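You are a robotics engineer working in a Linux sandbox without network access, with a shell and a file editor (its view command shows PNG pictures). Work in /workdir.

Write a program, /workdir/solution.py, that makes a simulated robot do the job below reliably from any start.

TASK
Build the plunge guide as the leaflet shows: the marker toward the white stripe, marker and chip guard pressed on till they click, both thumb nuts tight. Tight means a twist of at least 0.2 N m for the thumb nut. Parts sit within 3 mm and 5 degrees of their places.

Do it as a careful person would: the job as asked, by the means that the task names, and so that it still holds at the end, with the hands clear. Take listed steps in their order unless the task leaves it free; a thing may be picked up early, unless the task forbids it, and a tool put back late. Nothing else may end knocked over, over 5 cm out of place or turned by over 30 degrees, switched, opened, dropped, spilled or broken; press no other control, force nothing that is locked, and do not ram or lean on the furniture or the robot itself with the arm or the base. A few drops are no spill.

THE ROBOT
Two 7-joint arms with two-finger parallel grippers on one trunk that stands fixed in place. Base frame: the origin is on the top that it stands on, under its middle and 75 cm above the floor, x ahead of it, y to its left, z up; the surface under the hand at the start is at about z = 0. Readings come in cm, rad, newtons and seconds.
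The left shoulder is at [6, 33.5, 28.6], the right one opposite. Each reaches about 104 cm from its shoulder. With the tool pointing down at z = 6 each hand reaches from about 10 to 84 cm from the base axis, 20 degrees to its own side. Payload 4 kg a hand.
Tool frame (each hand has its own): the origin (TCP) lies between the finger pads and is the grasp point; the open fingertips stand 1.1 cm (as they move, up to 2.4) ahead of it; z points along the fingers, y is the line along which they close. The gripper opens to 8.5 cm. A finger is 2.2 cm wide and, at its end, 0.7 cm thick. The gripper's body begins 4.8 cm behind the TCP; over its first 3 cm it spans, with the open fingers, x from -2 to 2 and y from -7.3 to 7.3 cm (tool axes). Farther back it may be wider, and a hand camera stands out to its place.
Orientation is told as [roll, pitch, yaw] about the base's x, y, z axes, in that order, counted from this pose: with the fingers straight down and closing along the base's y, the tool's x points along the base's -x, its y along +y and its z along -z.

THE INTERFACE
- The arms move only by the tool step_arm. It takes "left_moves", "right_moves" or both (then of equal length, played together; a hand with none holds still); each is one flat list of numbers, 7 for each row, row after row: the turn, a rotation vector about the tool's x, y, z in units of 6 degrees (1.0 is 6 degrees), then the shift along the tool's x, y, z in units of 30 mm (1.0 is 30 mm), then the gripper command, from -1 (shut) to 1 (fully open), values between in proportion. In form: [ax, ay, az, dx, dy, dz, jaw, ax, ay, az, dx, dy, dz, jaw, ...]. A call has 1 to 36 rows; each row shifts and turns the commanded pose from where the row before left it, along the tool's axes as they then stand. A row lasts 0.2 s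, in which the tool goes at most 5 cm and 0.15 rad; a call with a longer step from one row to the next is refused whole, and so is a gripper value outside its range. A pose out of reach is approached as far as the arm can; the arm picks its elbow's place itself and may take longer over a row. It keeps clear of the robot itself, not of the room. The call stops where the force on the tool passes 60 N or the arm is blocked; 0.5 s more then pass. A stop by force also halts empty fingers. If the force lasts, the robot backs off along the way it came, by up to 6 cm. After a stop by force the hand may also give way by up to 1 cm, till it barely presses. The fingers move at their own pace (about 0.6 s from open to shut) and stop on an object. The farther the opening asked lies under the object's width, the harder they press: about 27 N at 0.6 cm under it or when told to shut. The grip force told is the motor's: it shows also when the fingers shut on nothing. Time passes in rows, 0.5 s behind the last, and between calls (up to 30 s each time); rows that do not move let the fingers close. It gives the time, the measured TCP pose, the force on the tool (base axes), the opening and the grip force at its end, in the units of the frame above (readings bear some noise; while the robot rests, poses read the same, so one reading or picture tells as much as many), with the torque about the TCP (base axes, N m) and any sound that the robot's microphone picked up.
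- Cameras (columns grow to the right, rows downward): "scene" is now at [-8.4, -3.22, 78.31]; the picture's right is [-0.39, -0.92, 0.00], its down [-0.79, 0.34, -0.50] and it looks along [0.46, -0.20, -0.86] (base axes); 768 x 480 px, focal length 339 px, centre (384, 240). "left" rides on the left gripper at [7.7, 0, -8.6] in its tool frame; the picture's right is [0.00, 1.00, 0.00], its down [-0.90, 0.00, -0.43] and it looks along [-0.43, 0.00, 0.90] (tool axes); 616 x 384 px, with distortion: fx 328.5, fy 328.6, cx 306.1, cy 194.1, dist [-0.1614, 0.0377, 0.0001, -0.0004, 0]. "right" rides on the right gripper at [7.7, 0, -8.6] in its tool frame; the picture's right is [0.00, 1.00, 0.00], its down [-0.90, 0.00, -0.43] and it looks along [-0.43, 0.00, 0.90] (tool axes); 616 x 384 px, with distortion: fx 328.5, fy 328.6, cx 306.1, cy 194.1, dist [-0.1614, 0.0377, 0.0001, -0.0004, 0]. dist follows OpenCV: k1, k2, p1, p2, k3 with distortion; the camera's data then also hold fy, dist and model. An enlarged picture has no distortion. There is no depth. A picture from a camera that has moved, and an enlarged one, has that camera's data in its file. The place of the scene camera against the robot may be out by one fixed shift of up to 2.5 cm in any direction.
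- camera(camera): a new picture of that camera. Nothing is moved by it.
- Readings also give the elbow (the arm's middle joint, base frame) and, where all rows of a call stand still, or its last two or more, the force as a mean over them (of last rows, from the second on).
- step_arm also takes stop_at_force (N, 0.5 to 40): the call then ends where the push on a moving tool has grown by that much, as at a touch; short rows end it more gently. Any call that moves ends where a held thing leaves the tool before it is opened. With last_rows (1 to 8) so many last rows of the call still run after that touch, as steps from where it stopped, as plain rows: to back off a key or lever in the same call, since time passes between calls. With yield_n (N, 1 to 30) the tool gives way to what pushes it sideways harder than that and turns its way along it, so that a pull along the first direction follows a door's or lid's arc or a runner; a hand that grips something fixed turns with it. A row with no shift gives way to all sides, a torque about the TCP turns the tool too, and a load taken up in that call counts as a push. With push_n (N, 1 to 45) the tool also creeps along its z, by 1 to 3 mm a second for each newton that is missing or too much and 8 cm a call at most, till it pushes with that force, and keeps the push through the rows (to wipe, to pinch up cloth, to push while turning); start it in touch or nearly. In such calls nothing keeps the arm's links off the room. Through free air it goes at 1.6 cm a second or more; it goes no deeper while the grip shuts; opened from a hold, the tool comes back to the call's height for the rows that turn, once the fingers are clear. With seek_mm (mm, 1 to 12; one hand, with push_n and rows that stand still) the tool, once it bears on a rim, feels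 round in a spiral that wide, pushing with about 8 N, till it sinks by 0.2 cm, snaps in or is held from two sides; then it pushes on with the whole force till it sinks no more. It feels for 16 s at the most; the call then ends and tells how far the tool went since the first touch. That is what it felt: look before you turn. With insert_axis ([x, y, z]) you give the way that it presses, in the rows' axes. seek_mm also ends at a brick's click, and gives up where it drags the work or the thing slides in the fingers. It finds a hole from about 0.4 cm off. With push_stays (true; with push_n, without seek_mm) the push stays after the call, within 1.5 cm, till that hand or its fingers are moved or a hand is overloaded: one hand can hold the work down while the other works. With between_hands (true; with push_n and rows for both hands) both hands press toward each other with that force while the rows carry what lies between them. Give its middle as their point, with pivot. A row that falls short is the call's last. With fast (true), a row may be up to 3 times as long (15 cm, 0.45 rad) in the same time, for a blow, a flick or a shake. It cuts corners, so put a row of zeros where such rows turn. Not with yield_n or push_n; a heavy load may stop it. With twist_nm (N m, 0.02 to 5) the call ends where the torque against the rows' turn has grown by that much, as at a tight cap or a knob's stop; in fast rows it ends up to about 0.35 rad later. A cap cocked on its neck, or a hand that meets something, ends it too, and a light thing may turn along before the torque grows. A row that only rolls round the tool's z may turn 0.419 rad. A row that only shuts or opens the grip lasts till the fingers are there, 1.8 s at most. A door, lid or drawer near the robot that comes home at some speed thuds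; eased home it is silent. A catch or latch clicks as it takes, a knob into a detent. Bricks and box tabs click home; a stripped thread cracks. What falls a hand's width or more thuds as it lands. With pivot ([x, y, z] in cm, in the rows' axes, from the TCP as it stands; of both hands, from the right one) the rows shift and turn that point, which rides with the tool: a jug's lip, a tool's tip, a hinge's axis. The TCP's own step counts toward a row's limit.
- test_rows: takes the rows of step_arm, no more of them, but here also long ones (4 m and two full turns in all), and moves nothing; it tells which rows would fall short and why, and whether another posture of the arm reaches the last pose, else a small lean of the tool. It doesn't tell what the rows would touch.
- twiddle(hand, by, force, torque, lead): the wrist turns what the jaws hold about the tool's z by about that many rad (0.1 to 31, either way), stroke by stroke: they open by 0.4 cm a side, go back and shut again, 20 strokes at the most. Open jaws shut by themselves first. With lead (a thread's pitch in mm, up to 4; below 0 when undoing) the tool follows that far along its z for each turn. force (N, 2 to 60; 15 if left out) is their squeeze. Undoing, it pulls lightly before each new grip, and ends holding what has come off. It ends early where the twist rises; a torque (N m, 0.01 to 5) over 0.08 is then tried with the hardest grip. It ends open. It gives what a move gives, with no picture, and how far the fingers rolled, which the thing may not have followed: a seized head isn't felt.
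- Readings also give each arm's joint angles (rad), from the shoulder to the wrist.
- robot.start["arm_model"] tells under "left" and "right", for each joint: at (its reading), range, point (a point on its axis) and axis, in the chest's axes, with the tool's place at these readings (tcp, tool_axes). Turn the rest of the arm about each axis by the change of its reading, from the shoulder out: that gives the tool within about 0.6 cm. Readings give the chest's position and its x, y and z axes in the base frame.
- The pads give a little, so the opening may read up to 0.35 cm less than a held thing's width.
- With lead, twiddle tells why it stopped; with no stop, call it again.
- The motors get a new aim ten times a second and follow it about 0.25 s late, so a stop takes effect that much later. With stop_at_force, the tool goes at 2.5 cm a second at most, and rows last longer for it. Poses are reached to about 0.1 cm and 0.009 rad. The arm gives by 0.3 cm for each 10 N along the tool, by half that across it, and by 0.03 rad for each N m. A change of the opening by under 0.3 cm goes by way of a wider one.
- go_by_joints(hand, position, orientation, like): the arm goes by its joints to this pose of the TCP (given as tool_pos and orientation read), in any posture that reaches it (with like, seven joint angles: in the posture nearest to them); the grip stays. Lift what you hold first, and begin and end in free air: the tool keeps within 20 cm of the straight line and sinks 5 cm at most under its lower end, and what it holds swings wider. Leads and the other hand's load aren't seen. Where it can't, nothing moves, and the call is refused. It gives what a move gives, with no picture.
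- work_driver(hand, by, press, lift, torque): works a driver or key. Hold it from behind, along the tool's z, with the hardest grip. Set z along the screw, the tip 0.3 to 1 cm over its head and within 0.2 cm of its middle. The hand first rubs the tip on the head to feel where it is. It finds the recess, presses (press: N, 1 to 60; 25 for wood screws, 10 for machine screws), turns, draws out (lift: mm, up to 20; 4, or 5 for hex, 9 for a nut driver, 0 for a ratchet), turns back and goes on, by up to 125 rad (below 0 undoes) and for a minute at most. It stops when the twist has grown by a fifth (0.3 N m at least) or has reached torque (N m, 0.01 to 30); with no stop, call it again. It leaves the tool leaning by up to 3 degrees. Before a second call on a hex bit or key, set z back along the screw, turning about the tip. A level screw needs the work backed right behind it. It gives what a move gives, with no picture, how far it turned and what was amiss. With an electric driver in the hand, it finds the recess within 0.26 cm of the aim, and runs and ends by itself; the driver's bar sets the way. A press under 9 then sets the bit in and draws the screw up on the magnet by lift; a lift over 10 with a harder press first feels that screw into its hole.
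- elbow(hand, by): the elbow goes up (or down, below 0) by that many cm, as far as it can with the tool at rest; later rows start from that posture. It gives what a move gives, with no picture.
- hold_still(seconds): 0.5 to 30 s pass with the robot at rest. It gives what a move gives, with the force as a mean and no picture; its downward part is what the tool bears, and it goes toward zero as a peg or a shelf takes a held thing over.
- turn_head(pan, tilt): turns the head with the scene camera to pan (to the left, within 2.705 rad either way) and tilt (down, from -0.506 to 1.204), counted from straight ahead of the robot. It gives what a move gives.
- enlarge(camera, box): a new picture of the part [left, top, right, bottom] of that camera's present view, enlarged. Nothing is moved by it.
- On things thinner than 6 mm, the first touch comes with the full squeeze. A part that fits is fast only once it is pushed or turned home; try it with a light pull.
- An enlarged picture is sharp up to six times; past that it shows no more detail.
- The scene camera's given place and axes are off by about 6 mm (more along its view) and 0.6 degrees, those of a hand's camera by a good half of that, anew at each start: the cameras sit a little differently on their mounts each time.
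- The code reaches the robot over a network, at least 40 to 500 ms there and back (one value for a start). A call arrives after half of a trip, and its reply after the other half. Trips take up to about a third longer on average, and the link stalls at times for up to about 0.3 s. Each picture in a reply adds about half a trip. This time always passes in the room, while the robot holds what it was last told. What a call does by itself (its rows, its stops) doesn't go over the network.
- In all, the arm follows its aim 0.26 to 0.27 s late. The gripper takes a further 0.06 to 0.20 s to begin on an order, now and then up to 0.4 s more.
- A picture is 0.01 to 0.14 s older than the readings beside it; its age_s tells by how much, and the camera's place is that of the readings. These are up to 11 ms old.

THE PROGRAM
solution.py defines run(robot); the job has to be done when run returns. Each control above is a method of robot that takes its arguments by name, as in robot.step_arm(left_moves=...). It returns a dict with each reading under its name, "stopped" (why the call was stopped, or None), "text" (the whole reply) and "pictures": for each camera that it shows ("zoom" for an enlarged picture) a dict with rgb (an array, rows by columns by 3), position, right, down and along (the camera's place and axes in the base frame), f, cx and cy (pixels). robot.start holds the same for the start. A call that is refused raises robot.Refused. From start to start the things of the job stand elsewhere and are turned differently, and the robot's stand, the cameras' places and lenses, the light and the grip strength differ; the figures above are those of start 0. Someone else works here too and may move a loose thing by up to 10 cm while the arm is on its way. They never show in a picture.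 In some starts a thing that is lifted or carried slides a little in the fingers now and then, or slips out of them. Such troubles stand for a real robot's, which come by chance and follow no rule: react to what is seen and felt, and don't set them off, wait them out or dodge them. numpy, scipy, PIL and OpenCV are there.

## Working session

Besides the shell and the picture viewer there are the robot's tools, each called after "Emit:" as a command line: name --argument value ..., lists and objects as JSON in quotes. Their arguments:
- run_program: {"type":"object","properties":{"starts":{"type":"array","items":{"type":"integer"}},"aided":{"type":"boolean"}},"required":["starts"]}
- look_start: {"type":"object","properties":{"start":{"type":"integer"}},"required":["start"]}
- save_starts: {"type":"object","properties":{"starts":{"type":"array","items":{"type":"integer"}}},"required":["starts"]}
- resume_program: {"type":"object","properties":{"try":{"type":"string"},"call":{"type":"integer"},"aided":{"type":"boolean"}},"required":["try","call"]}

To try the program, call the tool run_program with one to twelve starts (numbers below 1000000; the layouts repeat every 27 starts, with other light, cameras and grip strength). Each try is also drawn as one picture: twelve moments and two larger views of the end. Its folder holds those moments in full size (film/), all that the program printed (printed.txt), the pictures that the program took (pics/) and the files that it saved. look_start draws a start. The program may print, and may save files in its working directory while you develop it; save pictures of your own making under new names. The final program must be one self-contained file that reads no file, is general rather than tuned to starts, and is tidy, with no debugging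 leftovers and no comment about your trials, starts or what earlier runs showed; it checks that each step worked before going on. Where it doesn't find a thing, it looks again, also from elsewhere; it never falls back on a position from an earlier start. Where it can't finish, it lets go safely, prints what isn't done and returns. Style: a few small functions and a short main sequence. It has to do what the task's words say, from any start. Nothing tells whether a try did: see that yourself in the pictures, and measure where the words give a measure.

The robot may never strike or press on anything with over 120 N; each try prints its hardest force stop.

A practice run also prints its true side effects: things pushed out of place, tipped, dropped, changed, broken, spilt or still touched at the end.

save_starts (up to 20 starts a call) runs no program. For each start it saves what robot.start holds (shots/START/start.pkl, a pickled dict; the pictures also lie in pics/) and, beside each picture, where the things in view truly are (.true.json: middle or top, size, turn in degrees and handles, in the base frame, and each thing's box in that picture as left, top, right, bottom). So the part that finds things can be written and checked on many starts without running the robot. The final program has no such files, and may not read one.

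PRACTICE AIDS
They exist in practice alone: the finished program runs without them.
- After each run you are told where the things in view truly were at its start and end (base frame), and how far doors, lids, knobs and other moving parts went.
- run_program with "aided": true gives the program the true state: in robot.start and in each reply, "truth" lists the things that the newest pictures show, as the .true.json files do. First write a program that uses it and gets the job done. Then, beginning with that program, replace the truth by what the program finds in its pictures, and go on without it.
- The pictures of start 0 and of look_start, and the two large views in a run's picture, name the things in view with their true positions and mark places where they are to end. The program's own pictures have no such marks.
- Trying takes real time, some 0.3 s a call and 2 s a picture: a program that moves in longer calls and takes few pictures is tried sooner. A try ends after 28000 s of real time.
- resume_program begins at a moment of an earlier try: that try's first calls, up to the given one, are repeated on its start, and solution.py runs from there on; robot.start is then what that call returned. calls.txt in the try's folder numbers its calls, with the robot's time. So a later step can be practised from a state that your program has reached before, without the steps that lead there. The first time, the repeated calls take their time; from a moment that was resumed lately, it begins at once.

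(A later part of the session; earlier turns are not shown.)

```bash
cd /workdir; wc -l src/*; cat mk.sh; cat src/a_geometry* src/b_parts*
```

```text
  142 src/a_geometry.py
  146 src/b_parts.py
  205 src/c_sight.py
   90 src/d_body.py
  152 src/e_hand.py
  223 src/f_bench.py
  178 src/g_plans.py
  255 src/h_steps.py
 1391 total
#!/bin/sh
cd /workdir
python3 - "$@" <<'P'
import glob,sys
t='\n\n\n'.join(open(f).read().strip('\n') for f in sorted(glob.glob('src/*.py')))+'\n'
for a in sys.argv[1:]: t+=open(f'dev/{a}.py').read()
compile(t,'solution.py','exec'); open('solution.py','w').write(t); print(t.count('\n'),'lines')
P
"""Builds the plunge guide of the leaflet.

Lengths are in cm, poses are 4 x 4 matrices in the base frame. Every part is
found by fitting a model of its edges to the hand cameras' pictures.
"""
from contextlib import suppress
from copy import copy
from dataclasses import dataclass, replace
from itertools import product

import cv2
import numpy as np
from numpy.linalg import inv, norm
from scipy.optimize import least_squares
from scipy.spatial.transform import Rotation


class Trouble(Exception):
    """A step didn't work."""


# ---------------------------------------------------------------- geometry

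def pose(x=0.0, y=0.0, z=0.0, yaw=0.0, pitch=0.0, roll=0.0):
    (cy, cp, cr), (sy, sp, sr) = np.cos([yaw, pitch, roll]), np.sin([yaw, pitch, roll])
    return np.array([[cy * cp, cy * sp * sr - sy * cr, cy * sp * cr + sy * sr, x],
                     [sy * cp, sy * sp * sr + cy * cr, sy * sp * cr - cy * sr, y],
                     [-sp, cp * sr, cp * cr, z], [0, 0, 0, 1]])


def poses(xs, ys, yaws=(0,)):
    """Level poses on a grid."""
    frames = np.tile([pose(yaw=yaw) for yaw in yaws], (len(xs), len(ys), 1, 1, 1))
    frames[..., 0, 3], frames[..., 1, 3] = np.reshape(xs, (-1, 1, 1)), np.reshape(ys, (-1, 1))
    return frames.reshape(-1, 4, 4)


def apply(frame, points):
    return points @ frame[..., :3, :3].swapaxes(-1, -2) + (frame[:, None, :3, 3] if frame.ndim > 2 else frame[:3, 3])


CLEAR = 3.4     # this far over its hold, the fingers are clear of a part


def raised(frame, by, slant=(0, 0)):
    """A pose lifted straight up; once the fingers are clear, it may drift at a slant."""
    return pose(*np.multiply(slant, max(by - CLEAR, 0)), by) @ frame


def yaw_of(frame):
    return np.arctan2(-frame[0, 1], frame[1, 1])


def upright(frame):
    return frame[2, 2] > 0.97


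def level(frame, height):
    """A level frame, turned like another, at the point so high on its axis."""
    return pose(*apply(frame, (0, 0, height)), yaw_of(frame))


def about(pivot, change):
    return pivot @ change @ inv(pivot)


def turn_between(a, b):
    return Rotation.from_matrix(a[:3, :3].T @ b[:3, :3]).as_rotvec()


def apart(a, b):
    return norm(a[:3, 3] - b[:3, 3])


def unit(v):
    return v / np.maximum(norm(v, axis=-1, keepdims=True), 1e-9)


def pieces(items, size):
    return [items[first:first + size] for first in range(0, len(items), size)]


def block(hx, hy, z0, z1, x=0.0, y=0.0, radius=0.0):
    """An upright solid: a frame at its middle, its half sizes and the radius laid round them."""
    return pose(x, y, (z0 + z1) / 2), np.array([hx, hy, (z1 - z0) / 2, radius])


def drum(radius, z0, z1, x=0.0, y=0.0):
    return block(0, 0, z0, z1, x, y, radius)


def rod(a, b, radius):
    d = np.subtract(b, a)
    frame = pose(*a, yaw=np.arctan2(d[1], d[0]), pitch=np.arctan2(np.hypot(d[0], d[1]), d[2]))
    return moved(frame, [drum(radius, 0, norm(d))])[0]


def moved(frame, solids):
    return [(frame @ at, size) for at, size in solids]


def corners(solids):
    """Points round the upper and the lower rim of each solid."""
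    a = np.arange(0.5, 12) * np.pi / 6
    around = np.array([(x, y, z) for x, y in zip(np.cos(a), np.sin(a)) for z in (-1, 1)]) / np.cos(a[0])
    return np.vstack([apply(at, np.sign(around) * size[:3] + around * (size[3], size[3], 0)) for at, size in solids])


def distances(points, solids):
    """How far each point lies outside each solid."""
    frames, sizes = (np.array(column) for column in zip(*solids))
    local = np.abs((points - frames[:, None, :3, 3]) @ frames[:, :3, :3]) - sizes[:, None, :3]
    flat = norm(np.maximum(local[..., :2], 0), axis=-1) + np.minimum(local[..., :2].max(-1), 0)
    both = np.stack([flat - sizes[:, 3:], local[..., 2]], -1)
    return norm(np.maximum(both, 0), axis=-1) + np.minimum(both.max(-1), 0)


# An edge model has a row for each point: place, direction and the signed radius
# of a round surface about it, whose outline is what the camera sees (0 for a sharp edge).

def ring(radius, z, x=0.0, y=0.0, wire=0.0, count=36):
    a = np.linspace(0, 2 * np.pi, count, endpoint=False)
    c, s, o = np.cos(a), np.sin(a), np.ones(count)
    return np.c_[x + radius * c, y + radius * s, z * o, -s, c, 0 * o, wire * o]


def line(a, b, count=12, wire=0.0):
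    d = np.subtract(b, a)
    places = a + (np.arange(count)[:, None] + 0.5) / count * d
    return np.c_[places, np.tile(unit(d), (count, 1)), np.full(count, wire)]


def flanks(radius, z0, z1, x=0.0, y=0.0, count=6):
    return np.vstack([line((x, y, z0), (x, y, z1), count, wire) for wire in (radius, -radius)])


def outline(x0, x1, y0, y1, z, wire=0.0, spacing=0.6):
    ends = np.array([(x0, y0, z), (x1, y0, z), (x1, y1, z), (x0, y1, z)])
    return np.vstack([line(a, b, max(4, int(norm(b - a) / spacing)), -wire)
                      for a, b in zip(ends, np.roll(ends, -1, 0))])


# ---------------------------------------------------------------- the parts

@dataclass
class Kind:
    """A kind of part, in a frame under its middle."""
    edges: list
    solids: list
    colour: str
    width: float = 0.0      # between the fingers
    tips: float = 0.0       # how high on it the fingertips end
    turns: tuple = ()       # the turns in which it looks the same; none given for a round part
    handles: tuple = (0,)   # where along its length it can be held, just to move it on the table
    lies: float = 0.0       # how high over the table it is laid out
    leans: float = 0.0      # and how far it may lean there
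    falls: tuple = ()       # the other pitches at which it can come to rest, once it has fallen
    grips: tuple = ()       # where along its axis it can be held then
    under: tuple = ()       # and the edges that show only then

    def __post_init__(self):
        self.edges = np.vstack(self.edges)
        self.height = max(at[2, 3] + size[2] for at, size in self.solids)
        inside = np.array(list(product((-0.85, -0.3, 0.3, 0.85), (-0.8, 0, 0.8), (-0.6, 0.8))))
        self.body = np.vstack([apply(at, inside * (size[:3] + (0.7 * size[3], 0.7 * size[3], 0)))
                               for at, size in self.solids[:2 if self.height < 15 else 1]])

    def clearance(self, frame):
        return corners(moved(frame, self.solids))[:, 2].min()

    def grounded(self, frame):
        """A pose, raised or lowered till the part rests on the table."""
        return raised(frame, -self.clearance(frame))

    def extent(self, frame):
        """Length, width and height of the part as it lies."""
        return np.ptp(corners(moved(pose(yaw=-yaw_of(frame)) @ frame, self.solids)), axis=0)

    def resting(self, pitch):
        return self.grounded(pose(pitch=pitch) @ pose(z=-self.height / 2))

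    def swivel(self, frame):
        """The turn on the table that shifts the part's ends by 1 cm; 0 where no turn shows."""
        return 2 / self.extent(frame)[:2].max() if self.turns or abs(frame[2, 2]) < 0.97 else 0.0


LYING = np.pi / 2
PLATE, SHOULDER, POST_TOP, POSTS = 1.8, 15.0, 17.2, (-5.5, 5.5)
CARRIAGE_SEAT, PIN_Y, BAR = 7.3, -4.1, (0, 2, -2, 4, -4, 5.5, -5.5, 6.4, -6.4)

SHEET = pose(y=-9.65, roll=-0.55)
PRINT = np.vstack([line((x, 0, 0.9), (x, 0, 27.4), 15) for x in (-21, -19.9, -9.95, 0, 9.95, 19.9, 21)]
                  + [line((-19.9, 0, z), (19.9, 0, z), 20) for z in (0, 0.9, 9.7, 18.6)]
                  + [line((10.5, 0, z), (19.5, 0, z), 8) for z in (1.8, 7.9)])

KINDS = {
    "leaflet": Kind([np.c_[apply(SHEET, PRINT[:, :3]), PRINT[:, 3:6] @ SHEET[:3, :3].T, PRINT[:, 6]]],
                    moved(SHEET @ pose(y=0.3), [block(21, 0, 0, 31.5, radius=1.0)]), "grey", turns=(0,)),
    "base": Kind(
        [outline(-7, 7, -4.91, -4.11, PLATE + 0.01, spacing=0.35), ring(1.0, PLATE, count=20),
         outline(-8.4, 8.4, -5.4, 5.4, PLATE - 0.1, wire=0.1, spacing=1.2)]
        + [ring(0.3, POST_TOP, x, count=20) for x in POSTS] + [flanks(0.7, 8, 14.7, x) for x in POSTS],
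        [block(8.5, 5.5, 0, PLATE)] + [drum(0.7, 0, SHOULDER, x) for x in POSTS]
        + [drum(0.4, SHOULDER, POST_TOP, x) for x in POSTS], "slate", 1.4, turns=(0,)),
    "drill bush": Kind(
        [ring(1.305, 2.8), ring(0.585, 2.8, count=24), flanks(1.36, 1.5, 2.7), ring(1.345, 1.42, count=24),
         flanks(0.89, 0.1, 1.3, count=3)],
        [drum(1.35, 1.4, 2.8), drum(0.89, 0, 1.4)], "grey", 2.7, 1.95,
        falls=(LYING, np.pi, 1.25), grips=(2.1,), under=(ring(0.8, 0, count=24), ring(0.495, 0, count=24))),
    "chip guard": Kind(
        [ring(2.437, 3.4, count=48), ring(2.236, 3.4, count=48), flanks(2.45, 0.1, 3.3), ring(2.45, 0)],
        [drum(2.45, 0, 3.4)], "red", 4.9, 1.2, falls=(LYING,), grips=(1.7,), under=(ring(2.236, 0),)),
    "spring": Kind(
        [ring(0.96, 5.15, wire=0.185), ring(0.96, 5.15, wire=-0.185), ring(0.96, 0.35, wire=-0.185),
         flanks(1.12, 0.3, 5.1, count=14)],
        [drum(1.12, 0, 5.15)], "green", 2.3, 4.1,
        falls=(LYING,), grips=(2.6, 4.1, 1.1), under=(ring(0.96, 0.35, wire=0.185),)),
    "carriage": Kind(
        [ring(1.3, 3), outline(-7.1, 7.1, -1.77, 1.77, 2.84, wire=0.16)] + [ring(0.865, 3, x) for x in POSTS]
        + [outline(-7.26, 7.26, -1.94, 1.94, 0.1, spacing=1.5), outline(-1.08, 1.08, -5.18, -1.9, 1.0)],
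        [block(7.28, 1.96, 0, 3), block(1.1, 1.6, 0, 1.05, y=-3.6)], "orange", 4.0, 1.25, (0,), BAR),
    "marker": Kind(
        [ring(0, 2.39, wire=0.95), flanks(0.8, 0.1, 1.1), ring(0.8, 0.02), ring(0.79, 1.14)],
        [drum(0.92, 2.19, 2.59), drum(0.8, 0, 1.15), drum(0.65, 1.7, 3.08), drum(0.2, 3.1, 3.35)], "grey", 1.9, 1.1,
        falls=(1.51,), grips=(2.39,)),
    "bearing": Kind(
        [ring(1.55, 2.4), ring(1.28, 2.4), ring(0.8, 2.4, count=24), ring(0.634, 2.4, count=20),
         flanks(1.59, 1.3, 2.3, count=4), ring(1.585, 1.22, count=24)],
        [drum(1.6, 1.2, 2.4), drum(1.2, 0, 1.2)], "grey", 3.2, 1.4,
        falls=(LYING, np.pi, 1.25), grips=(1.8,),
        under=(ring(1.11, 0), ring(0.555, 0, count=20), flanks(1.2, 0.1, 1.1, count=4))),
    "stand": Kind([outline(-2.76, 2.76, -2.76, 2.76, 5.8, wire=0.2), outline(-2.93, 2.93, -2.93, 2.93, 0.1, spacing=1.2)],
                  [block(2.97, 2.97, 0, 6)], "wood", turns=tuple(np.arange(4) * np.pi / 2)),
    "spindle": Kind(
        [ring(1.06, 10.35), flanks(1.1, 9.1, 10.3), ring(1.1, 9.02), ring(0.35, 14.4, count=18), flanks(0.51, 10.6, 14.2),
         flanks(0.5, 4.8, 9.0, count=12), flanks(0.39, 0.3, 4.3, count=8), ring(0.38, 0.1, count=16)],
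        [drum(0.42, 10.35, 14.4), drum(1.08, 9.0, 10.35), drum(0.4, 0, 9.0)], "grey", 1.05, 11.9,
        lies=0.6, leans=0.015, falls=(1.495,), grips=(12.4, 7.0)),
    "bridge": Kind(
        [ring(0.95, 1.2), outline(-7.1, 7.1, -1.5, 1.5, 1.0, wire=0.2),
         outline(-7.27, 7.27, -1.67, 1.67, 0.05, spacing=1.5)] + [ring(0.465, 1.2, x, count=24) for x in POSTS],
        [block(7.3, 1.7, 0, 1.2)], "slate", 3.4, 0.15, (0, np.pi), BAR, 1.0, falls=(0,)),
    "rest": Kind([outline(-3.5, 3.5, -2.5, 2.5, 1)], [block(0.5, 2.5, 0, 0.95, x) for x in (-3, 3)], "wood"),
    "thumb nut": Kind(
        [ring(1.305, 1.8, count=48), ring(0.515, 1.8, count=24), flanks(1.32, 0.7, 1.7, count=4)],
        [drum(1.35, 0.6, 1.8), drum(0.9, 0, 0.6)], "brass", 2.7, 0.45,
        falls=(LYING, np.pi, 0.93), grips=(1.2,), under=(ring(1.305, 0.6), ring(0.87, 0), ring(0.515, 0, count=24))),
}


@dataclass(eq=False)
class Part:
    """A part, its place in the base's frame, and how far above that it meets what it goes on."""
    name: str
    seat: tuple = None
    entry: float = 0.0
    drops: tuple = (0,)     # how high over its place it may be let go, to slide down the posts
    at: np.ndarray = None
    dropped: bool = False
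    fast: bool = False      # clicked on or screwed tight
    done: bool = False

    def __post_init__(self):
        self.kind = copy(KINDS[self.name])
        self.rests = [pose(z=self.kind.lies)]
        self.tried, self.mirages = [], []   # the hands that had a go, and the places where it only seemed to be

    def lose(self):
        """Forgets where the part is; from now on it may lie in any way."""
        kind, self.at, self.dropped = KINDS[self.name], None, True
        self.kind.edges = np.vstack([kind.edges, *kind.under])
        self.rests[1:] = map(kind.resting, kind.falls)

    def solids(self, at=None):
        return moved(self.at if at is None else at, self.kind.solids)


def parts_in_order():
    return [Part("drill bush", (0, 0, PLATE - 1.4), 1.8), Part("chip guard", (0, 0, PLATE), 1.4),
            *(Part("spring", (x, 0, PLATE), POST_TOP - PLATE, (4.8,)) for x in POSTS),
            Part("carriage", (0, 0, CARRIAGE_SEAT), POST_TOP - CARRIAGE_SEAT, (0.5, 1.7, 3.0)),
            Part("marker", (0, PIN_Y, CARRIAGE_SEAT + 1.2), 1.0),
            Part("bearing", (0, 0, CARRIAGE_SEAT + 1.8), 1.2),
            Part("spindle", (0, 0, CARRIAGE_SEAT + 4.2 - 9.0), 9.0),
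            Part("bridge", (0, 0, SHOULDER), POST_TOP - SHOULDER),
            *(Part("thumb nut", (x, 0, SHOULDER + 1.2), 1.0) for x in POSTS)]
```

```bash
cd /workdir; cat src/c_sight* src/d_body*
```

```text
# ---------------------------------------------------------------- pictures

# Colours as log red/green and log green/blue, against the table's.
COLOURS = {"green": (-0.56, 0.31), "red": (0.6, 0.04), "brass": (0.22, 0.85), "orange": (0.41, 0.72),
           "wood": (0.26, 0.26), "slate": (-0.11, -0.16)}


def sample(image, pixels, way=cv2.INTER_LINEAR):
    values = [cv2.remap(image, some[None], None, way)[0] for some in pieces(pixels.reshape(-1, 2).astype(np.float32), 30000)]
    return np.concatenate(values).reshape(pixels.shape[:-1] + image.shape[2:])


class Picture:
    """A picture from a hand's camera, with its edges worked out."""

    def __init__(self, data, hand):
        self.hand, self.rgb = hand, data["rgb"].astype(np.float32)
        self.given = pose(*data["position"])
        self.given[:3, :3] = Rotation.from_matrix(np.transpose([data["right"], data["down"], data["along"]])).as_matrix()
        self.focal, self.centre = np.array([data["f"], data.get("fy", data["f"])]), np.array([data["cx"], data["cy"]])
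        self.lens, self.size = data.get("dist", (0, 0)), np.array(self.rgb.shape[1::-1])
        self.fingers = moved(hand.at, finger_solids(hand.width))
        shade = cv2.GaussianBlur(np.sqrt(self.rgb + 4), (0, 0), 0.7)
        dx, dy = (cv2.Sobel(shade, -1, *order, scale=1 / 8) for order in ((1, 0), (0, 1)))
        self.slope = np.dstack([dx * dx - dy * dy, 2 * dx * dy, dx * dx + dy * dy]).reshape(*dx.shape, 3).sum(-1)

    @property
    def camera(self):
        return self.given @ self.hand.mount

    def lens_pixels(self, local):
        flat = local[..., :2] / np.maximum(local[..., 2:], 0.1)
        r2 = np.minimum((flat ** 2).sum(-1, keepdims=True), 2.0)
        return flat * (1 + self.lens[0] * r2 + self.lens[1] * r2 ** 2) * self.focal + self.centre

    def pixels(self, points):
        return self.lens_pixels(apply(inv(self.camera), points))

    def scale(self, point):
        """Pixels to the cm at a point."""
        return self.focal[0] / max(apply(inv(self.camera), point)[2], 1)

    def trace(self, edges, frames):
        """For an edge model at one pose or many: its pixels, their normals, and its points as the camera has them."""
        local = (inv(self.camera) @ frames).astype(np.float32 if frames.ndim > 2 else float)
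        edges = edges.astype(local.dtype)
        places = apply(local, edges[:, :3])
        side = unit(np.cross(edges[:, 3:6] @ local[..., :3, :3].swapaxes(-1, -2), places))
        places = places + side * edges[:, 6:]
        return self.lens_pixels(places), unit(side[..., :2]), places

    def shows(self, points, solids):
        """Which points are in the picture, and not behind a solid or a finger."""
        rays = self.camera[:3, 3] - points
        far, rays = norm(rays, axis=1, keepdims=True), unit(rays)
        gone, free = np.full((len(points), 1), 0.3), np.ones(len(points), bool)
        for _ in range(26):
            room = distances(points + rays * gone, solids + self.fingers).min(0)
            free &= room > -0.04
            gone = np.minimum(gone + np.maximum(room, 0.25)[:, None], far)
        return free & (np.abs(self.pixels(points) - self.size / 2) < self.size / 2 - 3).all(-1)

    def shown(self, edges, frame, solids):
        return edges[self.shows(apply(self.camera, self.trace(edges, frame)[2]), solids)]

    def agreement(self, edges, frames, blur, soft=0.0):
        """How well the picture's edges run along a model's, at each of many poses. Soft ones can be discounted."""
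        ways = self.slope[..., :2] / (self.slope[..., 2:] + 0.08)
        ways = cv2.GaussianBlur(ways, (0, 0), blur) - soft * cv2.GaussianBlur(ways, (0, 0), 2.5 * blur)
        scores = []
        for some in pieces(frames, 500):
            pixels, normals, _ = self.trace(edges, some)
            scores.append((sample(ways, pixels) * doubled(normals)).sum(-1).mean(-1))
        return np.concatenate(scores)

    def nearest_edges(self, edges, frame, reach):
        """For each point of a model the edge within reach across it, its normal, and how clear it is."""
        pixels, normals, _ = self.trace(edges, frame)
        across = np.arange(-np.ceil(reach) - 4, np.ceil(reach) + 4.1, 0.5)
        slope = sample(self.slope, pixels[:, None] + normals[:, None] * across[:, None], cv2.INTER_CUBIC)
        strength = np.sqrt(np.maximum((slope[..., :2] * doubled(normals)[:, None]).sum(-1), 0))
        before, here, after = strength[:, :-2], strength[:, 1:-1], strength[:, 2:]
        sharp = np.maximum(here - 1.3 * cv2.erode(here, np.ones((1, 17))) - 0.06, 0) * (here >= before) * (here >= after)
        peaks = np.sqrt(sharp) * np.exp(-(across[1:-1] / reach) ** 2)
        best = np.arange(len(edges)), peaks.argmax(1)
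        between = 0.25 * (before - after) / np.minimum(before - 2 * here + after, -1e-6)
        offsets = (across[1:-1] + np.clip(between, -0.5, 0.5))[best]
        return pixels + normals * offsets[:, None], normals, np.minimum(sharp[best] / 0.15, 1)

    def cue(self, colour, solids):
        """How far each pixel of a wide picture, beside the solids, has a colour. Grey is detail without colour."""
        level = np.log(cv2.GaussianBlur(self.rgb, (0, 0), 0.7) + 8)
        tint = -np.diff(level - np.median(level[40:240, 100:-100], axis=(0, 1)))
        if colour == "grey":
            detail = cv2.blur(np.sqrt(self.slope[..., 2]), (7, 7))
            cue = np.clip(detail / 0.4 - 0.5, 0, 1) * np.clip(2 - norm(tint, axis=-1) / 0.16, 0, 1)
        else:
            x, y = np.divide(COLOURS[colour], np.square(COLOURS[colour]).sum())
            cue = np.clip(2.5 * (tint @ (x, y) - 2 * np.abs(tint @ (-y, x))) - 0.3, 0, 1).astype(np.float32)
        for solid in solids + self.fingers:
            local = apply(inv(self.camera), corners([solid]))
            if local[:, 2].min() > 1:
                cv2.fillConvexPoly(cue, cv2.convexHull(self.lens_pixels(local).astype(np.int32)), 0)
        return cue


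def doubled(normals):
    x, y = normals[..., 0], normals[..., 1]
    return np.stack([x * x - y * y, 2 * x * y], -1)


def fit(picture, edges, guess, pivot, spread, solids, reach=0.2):
    """Moves a model from a guess onto a picture's edges; gives its pose and the share of its edges that was met.

    The spread tells how far x, y, z, yaw, pitch and roll may be out in the frame of the pivot.
    """
    seen, scale = picture.shown(edges, guess, solids), picture.scale(apply(guess, edges[:, :3].mean(0)))
    if len(seen) < 9:
        return guess, 0.0

    def placed(values):
        return about(pivot, pose(*values * spread)) @ guess

    def misses(values):
        return ((picture.trace(seen, placed(values))[0] - found) * normals).sum(1) / scale

    values, blur = np.zeros(6), np.hypot(0.018, 0.4 / scale)
    for reach in np.geomspace(reach, 0.05, 5):
        found, normals, clear = picture.nearest_edges(seen, placed(values), max(reach * scale, 1.5))
        for _ in range(3):
            miss = misses(values)
            slopes = np.array([misses(values + step) - miss for step in np.eye(6) * 1e-3]) / 1e-3
            weighted = slopes * clear / (blur ** 2 + (miss * 0.05 / reach) ** 2) * 20 / len(miss)
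            values -= np.linalg.solve(weighted @ slopes.T + np.eye(6), weighted @ miss + values)
    return placed(values), np.sum(clear * (np.abs(misses(values)) < 2.2 * blur)) / max(len(seen), min(0.3 * len(edges), 40))


def align(picture, edges, guess, frames, blur, solids):
    """Of many poses round a guess, the one at which a model's edges best run along the picture's, and how well."""
    seen = picture.shown(edges, guess, solids)
    if len(seen) < 8:
        return guess, 0.0
    scores = picture.agreement(seen, frames, blur * picture.scale(guess[:3, 3]), 0.8)
    return frames[scores.argmax()], scores.max() * min(len(seen) / (0.3 * len(edges)), 1)


def locate(picture, thing, guesses, span, solids, loose=False):
    """Fits a thing that lies within a span of one of the guesses. A loose fit leaves its height and tilt free too."""
    kind, deep = thing.kind, loose or not picture.hand.calibrated
    shifts, turns = np.linspace(-span, span, 11 if loose else 17), np.linspace(-0.6, 0.6, 3 if loose else 11)

    def nearby(guess):
        frames = about(level(guess, kind.height / 2), poses(shifts, shifts, np.unique(turns * kind.swivel(guess)))) @ guess
        if deep:
            ray = unit((picture.camera - guess)[:3, 3])
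            frames = np.vstack([pose(*ray * depth) @ frames for depth in np.linspace(-1.2, 1.2, 5)])
        return align(picture, kind.edges, guess, frames, np.ptp(shifts[:2]) * 2 / 3, solids + thing.solids(guess))

    def fitted(guess):
        lean = 0.15 if loose else 0.01 if deep else kind.leans
        spread = (0.4, 0.4, 0.5 * deep, 0.4 * kind.swivel(guess), lean, lean)
        return fit(picture, kind.edges, guess, level(guess, kind.height / 2), spread, solids + thing.solids(guess))

    likely = sorted(map(nearby, guesses), key=lambda found: -found[1])[:4]
    return max((fitted(guess) for guess, _ in likely), key=lambda found: found[1])


def locate_tipped(picture, thing, guess, solids):
    """Fits a part that leans on something, and so doesn't lie quite like the guess."""
    kind, middle = thing.kind, level(guess, thing.kind.height / 2)
    pitches, rolls = (np.linspace(-1, 1, 5) * min(0.6, 3 / size) for size in kind.extent(guess)[:2])
    guesses = [about(middle, pose(pitch=pitch, roll=roll)) @ guess for pitch, roll in product(pitches, rolls)]
    frame, share = locate(picture, thing, guesses, 1.0, solids, loose=True)
    if not kind.turns:
        frame = pose(*frame[:3, 3], np.arctan2(frame[1, 2], frame[0, 2]), np.arccos(np.clip(frame[2, 2], -1, 1)))
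    return frame, share * (kind.clearance(frame) > -0.4)


def headings(kind, rest, step):
    """A resting pose, turned all the way round in steps that shift the part's ends by so much."""
    swivel = kind.swivel(rest)
    return poses([0], [0], np.arange(0, 2 * np.pi / max(len(kind.turns), 1), step * swivel) if swivel else [0]) @ rest


def candidates(picture, kind, rest, area, solids):
    """The likeliest poses of a kind of part in a wide picture, with their scores. The area is a frame and its half sizes."""
    floor, halves = area
    step = 0.6 if kind.turns else 0.25
    cue = picture.cue(kind.colour, [(at, size) for at, size in solids if at[2, 3] > floor[2, 3]])
    places = floor @ poses(*(np.arange(-half, half, step) for half in halves))
    near = cv2.blur(cue, (15, 15)) if kind.turns else cv2.dilate(cue, None, iterations=6)
    places = places[sample(near, picture.pixels(places[:, :3, 3] + (0, 0, apply(rest, kind.body)[:, 2].mean()))) > 0.3]
    if not len(places):
        return []
    frames = (places[:, None] @ headings(kind, rest, 0.5)).reshape(-1, 4, 4)
    colour = np.concatenate([sample(cue, picture.pixels(apply(some, kind.body))).mean(1) for some in pieces(frames, 9000)])
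    likely = np.argsort(colour)[-6000:]
    frames, found = frames[likely], []
    scores = np.sqrt(colour[likely]) * (colour[likely] > 0.25) * picture.agreement(kind.edges[::2], frames, step * 3)
    while len(found) < 3 and scores.max() > 0.1:
        best = frames[scores.argmax()]
        if distances(apply(best, kind.body), solids).min() > -0.3:
            found.append((scores.max(), best))
        scores[(norm(frames[:, :2, 3] - best[:2, 3], axis=1) < 1.5) & (frames[:, :2, 1] @ best[:2, 1] > 0)] = 0
    return found
# ---------------------------------------------------------------- the robot's body

UPPER_ARM, FOREARM, WRIST = 42.08, 31.43, 30.95
JOINT_LIMITS = np.array([2.8, 2.1, 2.8, 2.49, 2.8, 1.99, 2.75])
DOWN = pose(pitch=np.pi)
CAMERA = np.array([[0, -0.903, -0.43, 7.7], [1, 0, 0, 0], [0, -0.43, 0.903, -8.6], [0, 0, 0, 1]])
MAST = [drum(5.2, 0, 9), block(10, 2.8, 8, 12, x=-1), rod((0, 0, 9), (-16, 0, 72), 2.3), drum(10, 70, 90, x=-15)]
FEET = [drum(radius, z0, z1, 6, y) for y in (33, -33) for radius, z0, z1 in ((4.8, 0, 16), (6, 16, 34))]
TABLE = [block(300, 300, -9, 0)]
WALLS = [block(10, 300, 0, 200, x=58), block(300, 10, 0, 200, y=70)]    # from the middle of the job


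def shoulder(sign):
    return np.array([6.0, 33.0 * sign, 28.58])


def joints_for(sign, tool):
    """The elbow-up posture (swing, lift, elbow and three wrist angles) for a tool pose, or None."""
    w = apply(tool, (0, 0, -WRIST)) - shoulder(sign)
    bend = (w @ w - UPPER_ARM ** 2 - FOREARM ** 2) / (2 * UPPER_ARM * FOREARM)
    if abs(bend) > 0.97:
        return None
    swing, elbow = np.arctan2(w[1], w[0]), np.arccos(bend)
    lift = np.arctan2(np.hypot(w[0], w[1]), w[2]) - np.arctan2(FOREARM * np.sin(elbow), UPPER_ARM + FOREARM * bend)
    m = pose(yaw=swing, pitch=lift + elbow)[:3, :3].T @ tool[:3, :3] * (-1, -1, 1)
    q = np.array([swing, lift, 0, elbow, np.arctan2(m[1, 2], m[0, 2]), np.arccos(np.clip(m[2, 2], -1, 1)),
                  np.arctan2(m[2, 1], -m[2, 0])])
    return q if np.all(np.abs(q) < JOINT_LIMITS) else None


def arm_frames(sign, q):
    """The elbow's, the wrist's and the tool's frame in a posture."""
    elbow = pose(*shoulder(sign), q[0], q[1]) @ pose(z=UPPER_ARM, yaw=q[2], pitch=q[3])
    wrist = elbow @ pose(z=FOREARM, yaw=q[4], pitch=q[5])
    return elbow, wrist, wrist @ pose(z=WRIST, yaw=q[6] + np.pi)


def tip_reach(opening):
    """How far the fingertips stand ahead of the tool's origin."""
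    return min(2.4, np.sqrt(5.75 ** 2 - (opening / 2 - 0.55) ** 2) - 3.3)


def hand_balls(opening):
    """The hand as balls (x, y, z, radius) in the tool's frame."""
    tip, half = tip_reach(opening), opening / 2
    finger = [(x, half + r, tip - back, r) for x in (-0.7, 0, 0.7)
              for back, r in ((0.4, 0.4), (1.1, 0.45), (2, 0.55), (3, 0.6))]
    finger += [(x, *np.add((half + 1.3, tip - 4.7), t * np.array([4.2 + 0.2 * half - half, -3.3 - tip])), 1.25)
               for x in (-0.7, 0.7) for t in (0, 0.33, 0.66, 1)]
    finger += [(0, 2, -6.8, 2), (0, 3.5, -8.3, 2), (-4.3, 0.6, -9.4, 1.25), (-4.3, 0.6, -11, 1.25), (5.3, 2.8, -17.8, 2.4)]
    middle = [(0, 0, -6.8, 2), (8.2, 0, -9.8, 1.9), (6, 0, -11, 1), (5.5, 0, -17.8, 2.4), (0, 0, -12, 4.1)]
    middle += [(0, 0, -back, 4.4 + back / 60) for back in (15, 19, 23, 27, 31)]
    return np.vstack([finger, np.multiply(finger, (1, -1, 1, 1)), middle])


def arm_balls(sign, q, balls):
    """The hand's balls, the forearm and the top of the upper arm in the base frame."""
    elbow, wrist, tool = arm_frames(sign, q)
    links = np.vstack([np.linspace(wrist[:3, 3], elbow[:3, 3], 7), np.linspace(elbow[:3, 3], shoulder(sign), 7)[1:4]])
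    return np.vstack([np.c_[apply(tool, balls[:, :3]), balls[:, 3]], np.c_[links, np.full(len(links), 5.5)]])


def arm_solids(sign, q, margin=0):
    elbow, wrist, tool = (frame[:3, 3] for frame in arm_frames(sign, q))
    return [rod(shoulder(sign), elbow, 6), rod(elbow, wrist, 6), rod(wrist, tool, 6 + margin),
            rod((wrist + tool) / 2, tool, 10 + margin)]


def room(sign, postures, balls, solids):
    """The least room between the arm in these postures and each solid."""
    body = np.vstack([arm_balls(sign, q, balls) for q in postures])
    return (distances(body[:, :3], solids) - body[:, 3]).min(1)


def strain(sign, tools, balls, solids):
    """How awkward these tool poses are for an arm; endless where it can't take them."""
    postures = [joints_for(sign, tool) for tool in tools]
    if any(q is None for q in postures) or np.abs(np.diff(postures, axis=0)).max(initial=0) > 1.5:
        return np.inf
    gaps, q = room(sign, postures, balls, solids), np.abs(postures).max(0)
    if gaps.min() < 0.1:
        return np.inf
    return np.sum(np.maximum(1.6 - gaps, 0) ** 2) + 0.03 * q[6] ** 2 + 3 * np.maximum(q - JOINT_LIMITS + 0.3, 0).sum()


def finger_solids(opening):
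    tip, half = tip_reach(opening), opening / 2
    return [solid for sign in (1, -1) for solid in (block(1.15, 0.4, tip - 3.8, tip + 0.05, y=sign * (half + 0.4)),
                                                    block(1.4, 0.8, tip - 6, tip - 2, y=sign * (half + 0.9)),
                                                    rod((0, sign * (half + 1), tip - 5), (0, sign * 5.5, -7), 1.7))]
```

```bash
cd /workdir; cat src/e_hand* src/f_bench*
```

```text
# ---------------------------------------------------------------- moving a hand

class Hand:
    """One arm with its gripper and its camera."""

    def __init__(self, robot, side, sign):
        self.robot, self.side, self.sign = robot, side, sign
        self.mirror = np.array([-sign, 1, sign, 1, sign, 1, sign])
        self.mount = pose()                 # how the camera truly sits against its given place
        self.load, self.held = None, None   # the part in the fingers, and its pose in the tool's frame
        self.seen, self.grip = None, 0.0    # that pose in the camera's frame, and the opening, as at the grasp
        self.origin = None                  # where the part was taken from
        self.slant = (0, 0)                 # how the hand has to drift as it rises from where it is
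        self.misses = []                    # the poses in which it failed to take a part
        self.jaw, self.calibrated, self.clicked = 1.0, False, False
        self.read(robot.start)
        self.view = Picture(robot.start["pictures"][side], self)

    def read(self, reply):
        reading = {key.split("_", 1)[1]: value for key, value in reply.items() if key.startswith(self.side + "_")}
        self.at = pose(*reading["tool_pos"], *reading["orientation"][::-1]) @ DOWN
        self.joints, self.width = self.mirror * reading["joint angles"], reading["grip_width"]
        self.clicked |= any(line.startswith("heard") and ("snap" in line or "click" in line)
                            for line in reply["text"].splitlines())
        if self.load:
            self.load.at = self.at @ self.held
        return reply

    def check_load(self):
        if self.load and self.width < self.grip - 0.45:
            part, self.load = self.load, None
            part.lose()
            raise Trouble(f"the {part.name} slipped out")

    def check(self, reply):
        self.check_load()
        if reply["stopped"]:
            raise Trouble(f"the {self.side} arm {reply['stopped']}")

    def play(self, rows, **options):
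        for some in pieces(rows, 36):
            moves = [float(value) for row in some for value in (*row, self.jaw)]
            reply = self.read(self.robot.step_arm(**{self.side + "_moves": moves}, **options))
            if reply["stopped"]:
                break
        return reply

    def rows(self, path, step):
        """The rows that take the tool along straight lines through these poses."""
        rows = []
        for start, end in zip([self.at, *path], path):
            turn, shift = turn_between(start, end), (end - start)[:3, 3] @ start[:3, :3]
            count = int(max(norm(shift) / step, norm(turn) / 0.145)) + 1
            for done in np.arange(count) / count:
                along = Rotation.from_rotvec(-turn * done).apply(shift)
                rows.append([*np.degrees(turn) / 6 / count, *along / 3 / count])
        return rows

    def move(self, *path, step=4.0):
        self.check(self.play(self.rows(path, step)))

    def rise(self):
        slant, self.slant = self.slant, (0, 0)
        self.move(raised(self.at, CLEAR), raised(self.at, 8, slant), step=1.75)

    def feel(self, goal, force, step=0.25):
        """Moves slowly toward a pose; tells whether it got there without meeting this force."""
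        reply = self.play(self.rows([goal], step), stop_at_force=force)
        self.check_load()
        return not reply["stopped"] and apart(self.at, goal) < 1.5

    def press(self, force, roll=0.0, **options):
        self.play([[0, 0, np.degrees(roll) / 30, 0, 0, 0]] * 5, push_n=force, insert_axis=(-self.at[2, :3]).tolist(), **options)
        self.check_load()

    def open(self, width):
        self.load, self.jaw = None, float(np.clip(width / 4.25 - 1, -1, 1))
        self.play([[0] * 6])

    def balls(self):
        load = corners(self.load.solids(self.held)) if self.load else ()
        return np.vstack([hand_balls(self.width), *((*point, 0.3) for point in load)])

    def imagine(self, tool):
        """A stand-in for the wide picture that the camera would give with the tool at this pose."""
        view = copy(self.view)
        view.given, view.fingers = tool @ CAMERA, moved(tool, finger_solids(self.width))
        return view

    def look(self):
        return Picture(self.robot.camera(camera=self.side)["pictures"][self.side], self)

    def look_at(self, solids, margin=0.6):
        """A picture enlarged on these solids."""
        points = corners([(at, size + (0, 0, margin / 2, margin)) for at, size in solids])
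        pixels, whole = self.imagine(self.at).pixels(points), self.view.size
        size = whole * np.clip((np.ptp(pixels, axis=0) / whole).max(), 1 / 6, 1)
        corner = np.clip((pixels.min(0) + pixels.max(0) - size) / 2, 0, whole - size)
        box = [int(value) for value in (*corner, *(corner + size))]
        return Picture(self.robot.enlarge(camera=self.side, box=box)["pictures"]["zoom"], self)

    def above(self, frame, height):
        """The highest pose over another, up to a height, that the arm can take."""
        lifts = (raised(frame, by) for by in np.arange(height - frame[2, 3], 0, -3))
        return next((lift for lift in lifts if joints_for(self.sign, lift) is not None), frame)

    def way(self, goal, solids):
        """The lowest free way to a pose: up to a start, through some postures to an end, and down."""
        balls, ways, chance = self.balls(), [], np.random.default_rng(0)

        def add(start, end, stops):
            postures = np.vstack([np.linspace(a, b, 25) for a, b in zip(stops, stops[1:])])
            ways.append((room(self.sign, postures, balls, solids).min(), start, end, stops))
            return ways[-1][0] > 2.5

        for height in np.arange(min(self.at[2, 3], goal[2, 3]), 56, 3):
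            start, end = self.above(self.at, height), self.above(goal, height)
            first, last = joints_for(self.sign, start), joints_for(self.sign, end)
            first = self.joints if first is None or abs(first[6] - self.joints[6]) > 2 else first
            if last is not None and add(start, end, [first, last]):
                break
        plain = list(ways)
        for spread in np.linspace(0.15, 0.7, 80) if plain and max(way[0] for way in plain) < 1 else ():
            _, start, end, (first, last) = plain[chance.integers(len(plain))]
            detour = (first + last) / 2 + spread * chance.normal(size=7) * (1, 1, 0, 1, 0, 1, 0)
            if np.all(np.abs(detour) < JOINT_LIMITS - 0.1) and detour[3] > 0.3 and add(start, end, [first, detour, last]):
                break
        best = max(ways, key=lambda way: way[0], default=None)
        if not best or best[0] < min(0.3, room(self.sign, [self.joints, best[3][-1]], balls, solids).min() - 0.3):
            raise Trouble(f"the {self.side} arm has no free way")
        return best[1:]

    def travel(self, goal, solids):
        start, end, stops = self.way(goal, solids)
        if apart(self.at, start) > 0.1:
            self.move(start)
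        if np.ptp(stops, axis=0).max() < 0.4 and apart(start, end) < 16 and len(stops) == 2:
            return self.move(end, goal, step=3.0)
        legs = [np.linspace(a, b, int(np.abs(b - a)[:6].max() / 1.4) + 2) for a, b in zip(stops, stops[1:])]
        for first, last in (pair for leg in legs for pair in zip(leg, leg[1:])):
            try:
                self.swing(last)
            except self.robot.Refused:
                self.move(*(arm_frames(self.sign, q)[2] for q in np.linspace(first, last, 13)[1:]))
        if apart(end, goal) > 0.1:
            self.move(goal)

    def swing(self, posture):
        goal = arm_frames(self.sign, posture)[2]
        angles = Rotation.from_matrix((goal @ DOWN)[:3, :3]).as_euler("xyz")
        self.check(self.read(self.robot.go_by_joints(
            hand=self.side, position=goal[:3, 3].tolist(), orientation=angles.tolist(), like=(self.mirror * posture).tolist())))
# ---------------------------------------------------------------- finding things

SURE, FAIR = 0.75, 0.6      # shares of a model's edges that a picture must show
VIEWS = ((9, 22), (3, 33), (14, 17), (-2, 20), (12, 36))


def around(view):
    """A pose of the tool and some level with it, the nearest first."""
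    shifts = pose(yaw=yaw_of(view)) @ poses((-16, -8, 0, 8, 16), (-9, 0, 9))
    return [pose(*shift) @ view for shift in sorted(shifts[:, :3, 3], key=norm)]


class Bench:
    """The two hands and all that is known of the things on the table."""

    def __init__(self, robot):
        self.hands = [Hand(robot, "left", 1), Hand(robot, "right", -1)]
        self.base, self.leaflet, self.stand, self.rest = Part("base"), Part("leaflet"), Part("stand"), Part("rest")
        self.parts, self.middle = parts_in_order(), None
        self.spindle = next(part for part in self.parts if part.name == "spindle")

    def solids(self, *but):
        things = [self.base, self.leaflet, self.stand, self.rest, *self.parts]
        return MAST + FEET + [solid for thing in things if thing.at is not None and thing not in but
                              for solid in thing.solids()]

    def seat(self, part):
        return self.base.at @ pose(*part.seat)

    def seated(self, part):
        return upright(part.at) and norm((part.at - self.seat(part))[:3, 3] / (0.5, 0.5, 1.3)) < 1

    def other(self, hand):
        return self.hands[hand is self.hands[0]]

    def walls(self):
        """The job is laid out in a corner of the room."""
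        return [] if self.middle is None else moved(pose(*self.middle), WALLS)

    def obstacles(self, hand, *but, parked=False):
        other = self.other(hand)
        posture = joints_for(other.sign, self.parking(other)) if parked else other.joints
        return TABLE + self.walls() + self.solids(hand.load, *but) + arm_solids(other.sign, posture, 5 * parked)

    def go(self, hand, goal):
        hand.travel(goal, self.obstacles(hand))

    def parking(self, hand):
        """High up at the hand's own side, but not far past the things on the table."""
        aside = 33 if self.middle is None else np.clip(hand.sign * self.middle[1] + 40, 33, 50)
        return pose(40, hand.sign * aside, 50, np.pi) @ DOWN

    def park(self, hand):
        if apart(hand.at, self.parking(hand)) > 2:
            self.go(hand, self.parking(hand))

    def face(self, hand, thing, near):
        """Takes a hand to a pose close to another, from which its camera sees much of a thing."""
        solids, balls, edges = self.obstacles(hand), hand.balls(), thing.kind.edges[::2]

        def cost(view):
            hiding = self.solids(hand.load) + (hand.load.solids(view @ hand.held) if hand.load else [])
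            seen = len(hand.imagine(view).shown(edges, thing.at, hiding)) / len(edges)
            return strain(hand.sign, [view], balls, solids) + 0.04 * apart(view, near) - 5 * seen

        self.go(hand, min(around(near), key=cost))

    def examine(self, hand, thing, guess, span=0.6):
        """Fits a thing that stands near a guess in an enlarged picture."""
        return locate(hand.look_at(thing.solids(guess), span + 0.3), thing, [guess], span, self.solids(thing))

    def examine_fallen(self, hand, thing, guess):
        """Fits a thing that lies near a guess, whichever way up."""
        floor = PLATE * ((guess - thing.kind.grounded(guess))[2, 3] > PLATE - 0.3)
        place = pose(*level(guess, thing.kind.height / 2)[:2, 3], floor, yaw_of(guess))
        guesses = np.vstack([place @ headings(thing.kind, rest, 1.2) for rest in thing.rests])
        return locate(hand.look_at(thing.solids(guess), 1.8), thing, guesses, 1.0, self.solids(thing))

    def confirm(self, hand, thing, guess, span=0.6):
        """Makes a thing's place exact; tells whether it lies the way that was thought."""
        frame, share = self.examine(hand, thing, guess, span)
        if len(thing.rests) > 1:
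            found, better = self.examine_fallen(hand, thing, guess)
            if better > max(share + 0.05, FAIR):
                thing.at = found
                return False
        if share < FAIR:
            thing.mirages.append(guess)
            raise Trouble(f"the {thing.name} isn't where it was")
        thing.at = frame
        return True

    def hints(self, thing):
        """Where a thing may well be."""
        if thing is self.base:
            return [] if thing.at is None else [thing.at]
        stand = [raised(self.stand.at, thing.kind.lies)] if thing is self.spindle and self.stand.at is not None else []
        return stand + ([self.seat(thing)] if thing.dropped else [])

    def search(self, thing, pictures, areas):
        """Looks for a thing in wide pictures of hands that still stand where they took them."""
        for guess, picture in product(self.hints(thing), pictures):
            frame, share = self.examine(picture.hand, thing, guess)
            if share > SURE:
                thing.at = frame
                return True
        others, best, tried = self.solids(thing), FAIR, []
        found = sorted(((score, frame, picture.hand) for picture, rest, area in product(pictures, thing.rests, areas)
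                        for score, frame in candidates(picture, thing.kind, rest, area, others)),
                       key=lambda candidate: -candidate[0])
        for score, guess, hand in found:
            if best > SURE or len(tried) == 6:
                break
            if len(thing.rests) > 1:
                if any(hand is by and apart(level(guess, thing.kind.height / 2), at) < 1 for by, at in tried):
                    continue
                frame, share = self.examine_fallen(hand, thing, guess)
            else:
                frame, share = self.examine(hand, thing, guess)
            tried.append((hand, level(guess, thing.kind.height / 2)))
            share -= 0.12 * sum(apart(frame, mirage) < 1.5 for mirage in thing.mirages)
            if share > best and distances(apply(frame, thing.kind.body), others).min() > -0.1:
                thing.at, best = frame, share
        return best > FAIR

    def overlook(self, middle):
        """Takes both hands to one place after another, and yields their wide pictures."""
        for ahead, aside in VIEWS:
            goals = [pose(max(middle[0] + ahead, 24), middle[1] + hand.sign * aside, 42, np.pi, 0.2) @ DOWN
                     for hand in self.hands]
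            pictures = []
            for hand, goal in sorted(zip(self.hands, goals), key=lambda pair: pair[0].sign * (pair[0].at - pair[1])[1, 3]):
                solids = TABLE + self.walls() + self.solids()
                with suppress(Trouble):
                    self.go(hand, min(around(goal), key=lambda view: strain(hand.sign, [view], hand.balls(), solids) > 3))
                    pictures.append(hand.look())
            yield pictures

    def find_base(self):
        for pictures in self.overlook((22, 0)):
            if self.search(self.base, pictures, [(pose(20), (45, 45))]):
                self.base.at = pose(*self.base.at[:2, 3], yaw=yaw_of(self.base.at))
                return pictures
        raise Trouble("the base wasn't found")

    def find_leaflet(self, pictures):
        x, y = self.base.at[:2, 3]
        frames = poses(np.arange(x + 12, x + 45, 0.8), np.arange(y - 26, y + 26, 0.8), np.radians(np.arange(-124, -55, 3)))
        for stride, blur, keep in ((5, 3.0, 1500), (1, 2.0, 1)):
            scores = sum(picture.agreement(self.leaflet.kind.edges[::stride], frames, blur) for picture in pictures)
            frames = frames[np.argsort(scores)[-keep:]]
        self.leaflet.at = frames[0]

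    def find_parts(self):
        """Makes sure of the base, and looks for every part whose place isn't known."""
        if self.base.at is None:
            self.find_base()
        if self.spindle.at is None and not self.spindle.done:
            self.stand.at = None
        wanted = [self.stand] + sorted((part for part in self.parts if not part.done),
                                       key=lambda part: (part.kind.colour == "grey", -part.kind.width))
        for pictures in self.overlook(self.middle):
            if not self.search(self.base, pictures, [(self.base.at, (14, 14))]):
                continue
            table, plate = (pose(*self.middle), (52, 52)), (raised(self.base.at, PLATE), (8.5, 5.5))
            for part in wanted:
                if part.at is None:
                    self.search(part, pictures, [table] + [plate] * part.dropped)
                if part.name == "bridge" and part.at is not None and self.rest.at is None:
                    self.rest.at = raised(part.at, -part.kind.lies)
            if all(part.at is not None for part in wanted):
                return
        for part in wanted[1:]:
            if part.at is None:
                part.lose()

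    def circle_base(self, hand):
        """Pictures of the base from above, with the wrist turned three ways."""
        self.park(self.other(hand))
        balls, solids = hand.balls(), self.obstacles(hand)
        views = [(tilt, self.base.at @ pose(z=9, yaw=yaw) @ DOWN @ pose(pitch=tilt) @ pose(z=-21))
                 for tilt in (0, 0.25, -0.25, 0.5, -0.5) for yaw in np.arange(18) * np.pi / 9]
        views = [(strain(hand.sign, [view], balls, solids) + abs(tilt), view) for tilt, view in views]
        views = [(cost, joints_for(hand.sign, view)[6], view) for cost, view in views if cost < np.inf]
        for wrist in (-1.5, 0, 1.5) if views else ():
            with suppress(Trouble):
                self.go(hand, min(views, key=lambda view: view[0] + (view[1] - wrist) ** 2)[2])
                yield hand.look_at(self.base.solids(), 1.5)

    def calibrate(self, hand):
        """Finds how a hand's camera sits on its mount: so that all its views put the base in one place."""
        points = self.base.kind.edges[::9, :3]

        def misses(values):
            truly = apply(self.base.at @ pose(*values[6:8], yaw=values[8]), points)
            off = [apply(given @ pose(*values[:6]) @ local, points) - truly for given, local in seen]
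            return np.r_[np.ravel(off) / 0.05, values[:3] / 0.4, values[3:6] / 0.006]

        for _ in range(3):
            pictures = list(self.circle_base(hand))
            for span in (1.2, 0.6):
                fits = [(*locate(picture, self.base, [self.base.at], span, self.solids(self.base)), picture) for picture in pictures]
                least = max([SURE] + [share - 0.15 for _, share, _ in fits])
                seen = [(picture.given, inv(picture.camera) @ frame) for frame, share, picture in fits if share > least]
                if seen:
                    values = least_squares(misses, np.zeros(9)).x
                    hand.mount, self.base.at = pose(*values[:6]), self.base.at @ pose(*values[6:8], yaw=values[8])
            if len(seen) >= 2 and np.abs(misses(values)).max() < 6:
                hand.calibrated = True
                return self.park(hand)
            self.find_base()
        raise Trouble(f"the {hand.side} camera didn't get to see the base well")

    def survey(self):
        for hand in self.hands:
            hand.move(raised(hand.at, max(44 - hand.at[2, 3], 0)))
        for hand in sorted(self.hands, key=lambda hand: -abs(hand.at[1, 3])):
            self.park(hand)
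        self.find_leaflet(self.find_base())
        self.middle = self.base.at[:2, 3]
        for hand in self.hands:
            self.calibrate(hand)
        self.find_parts()
```

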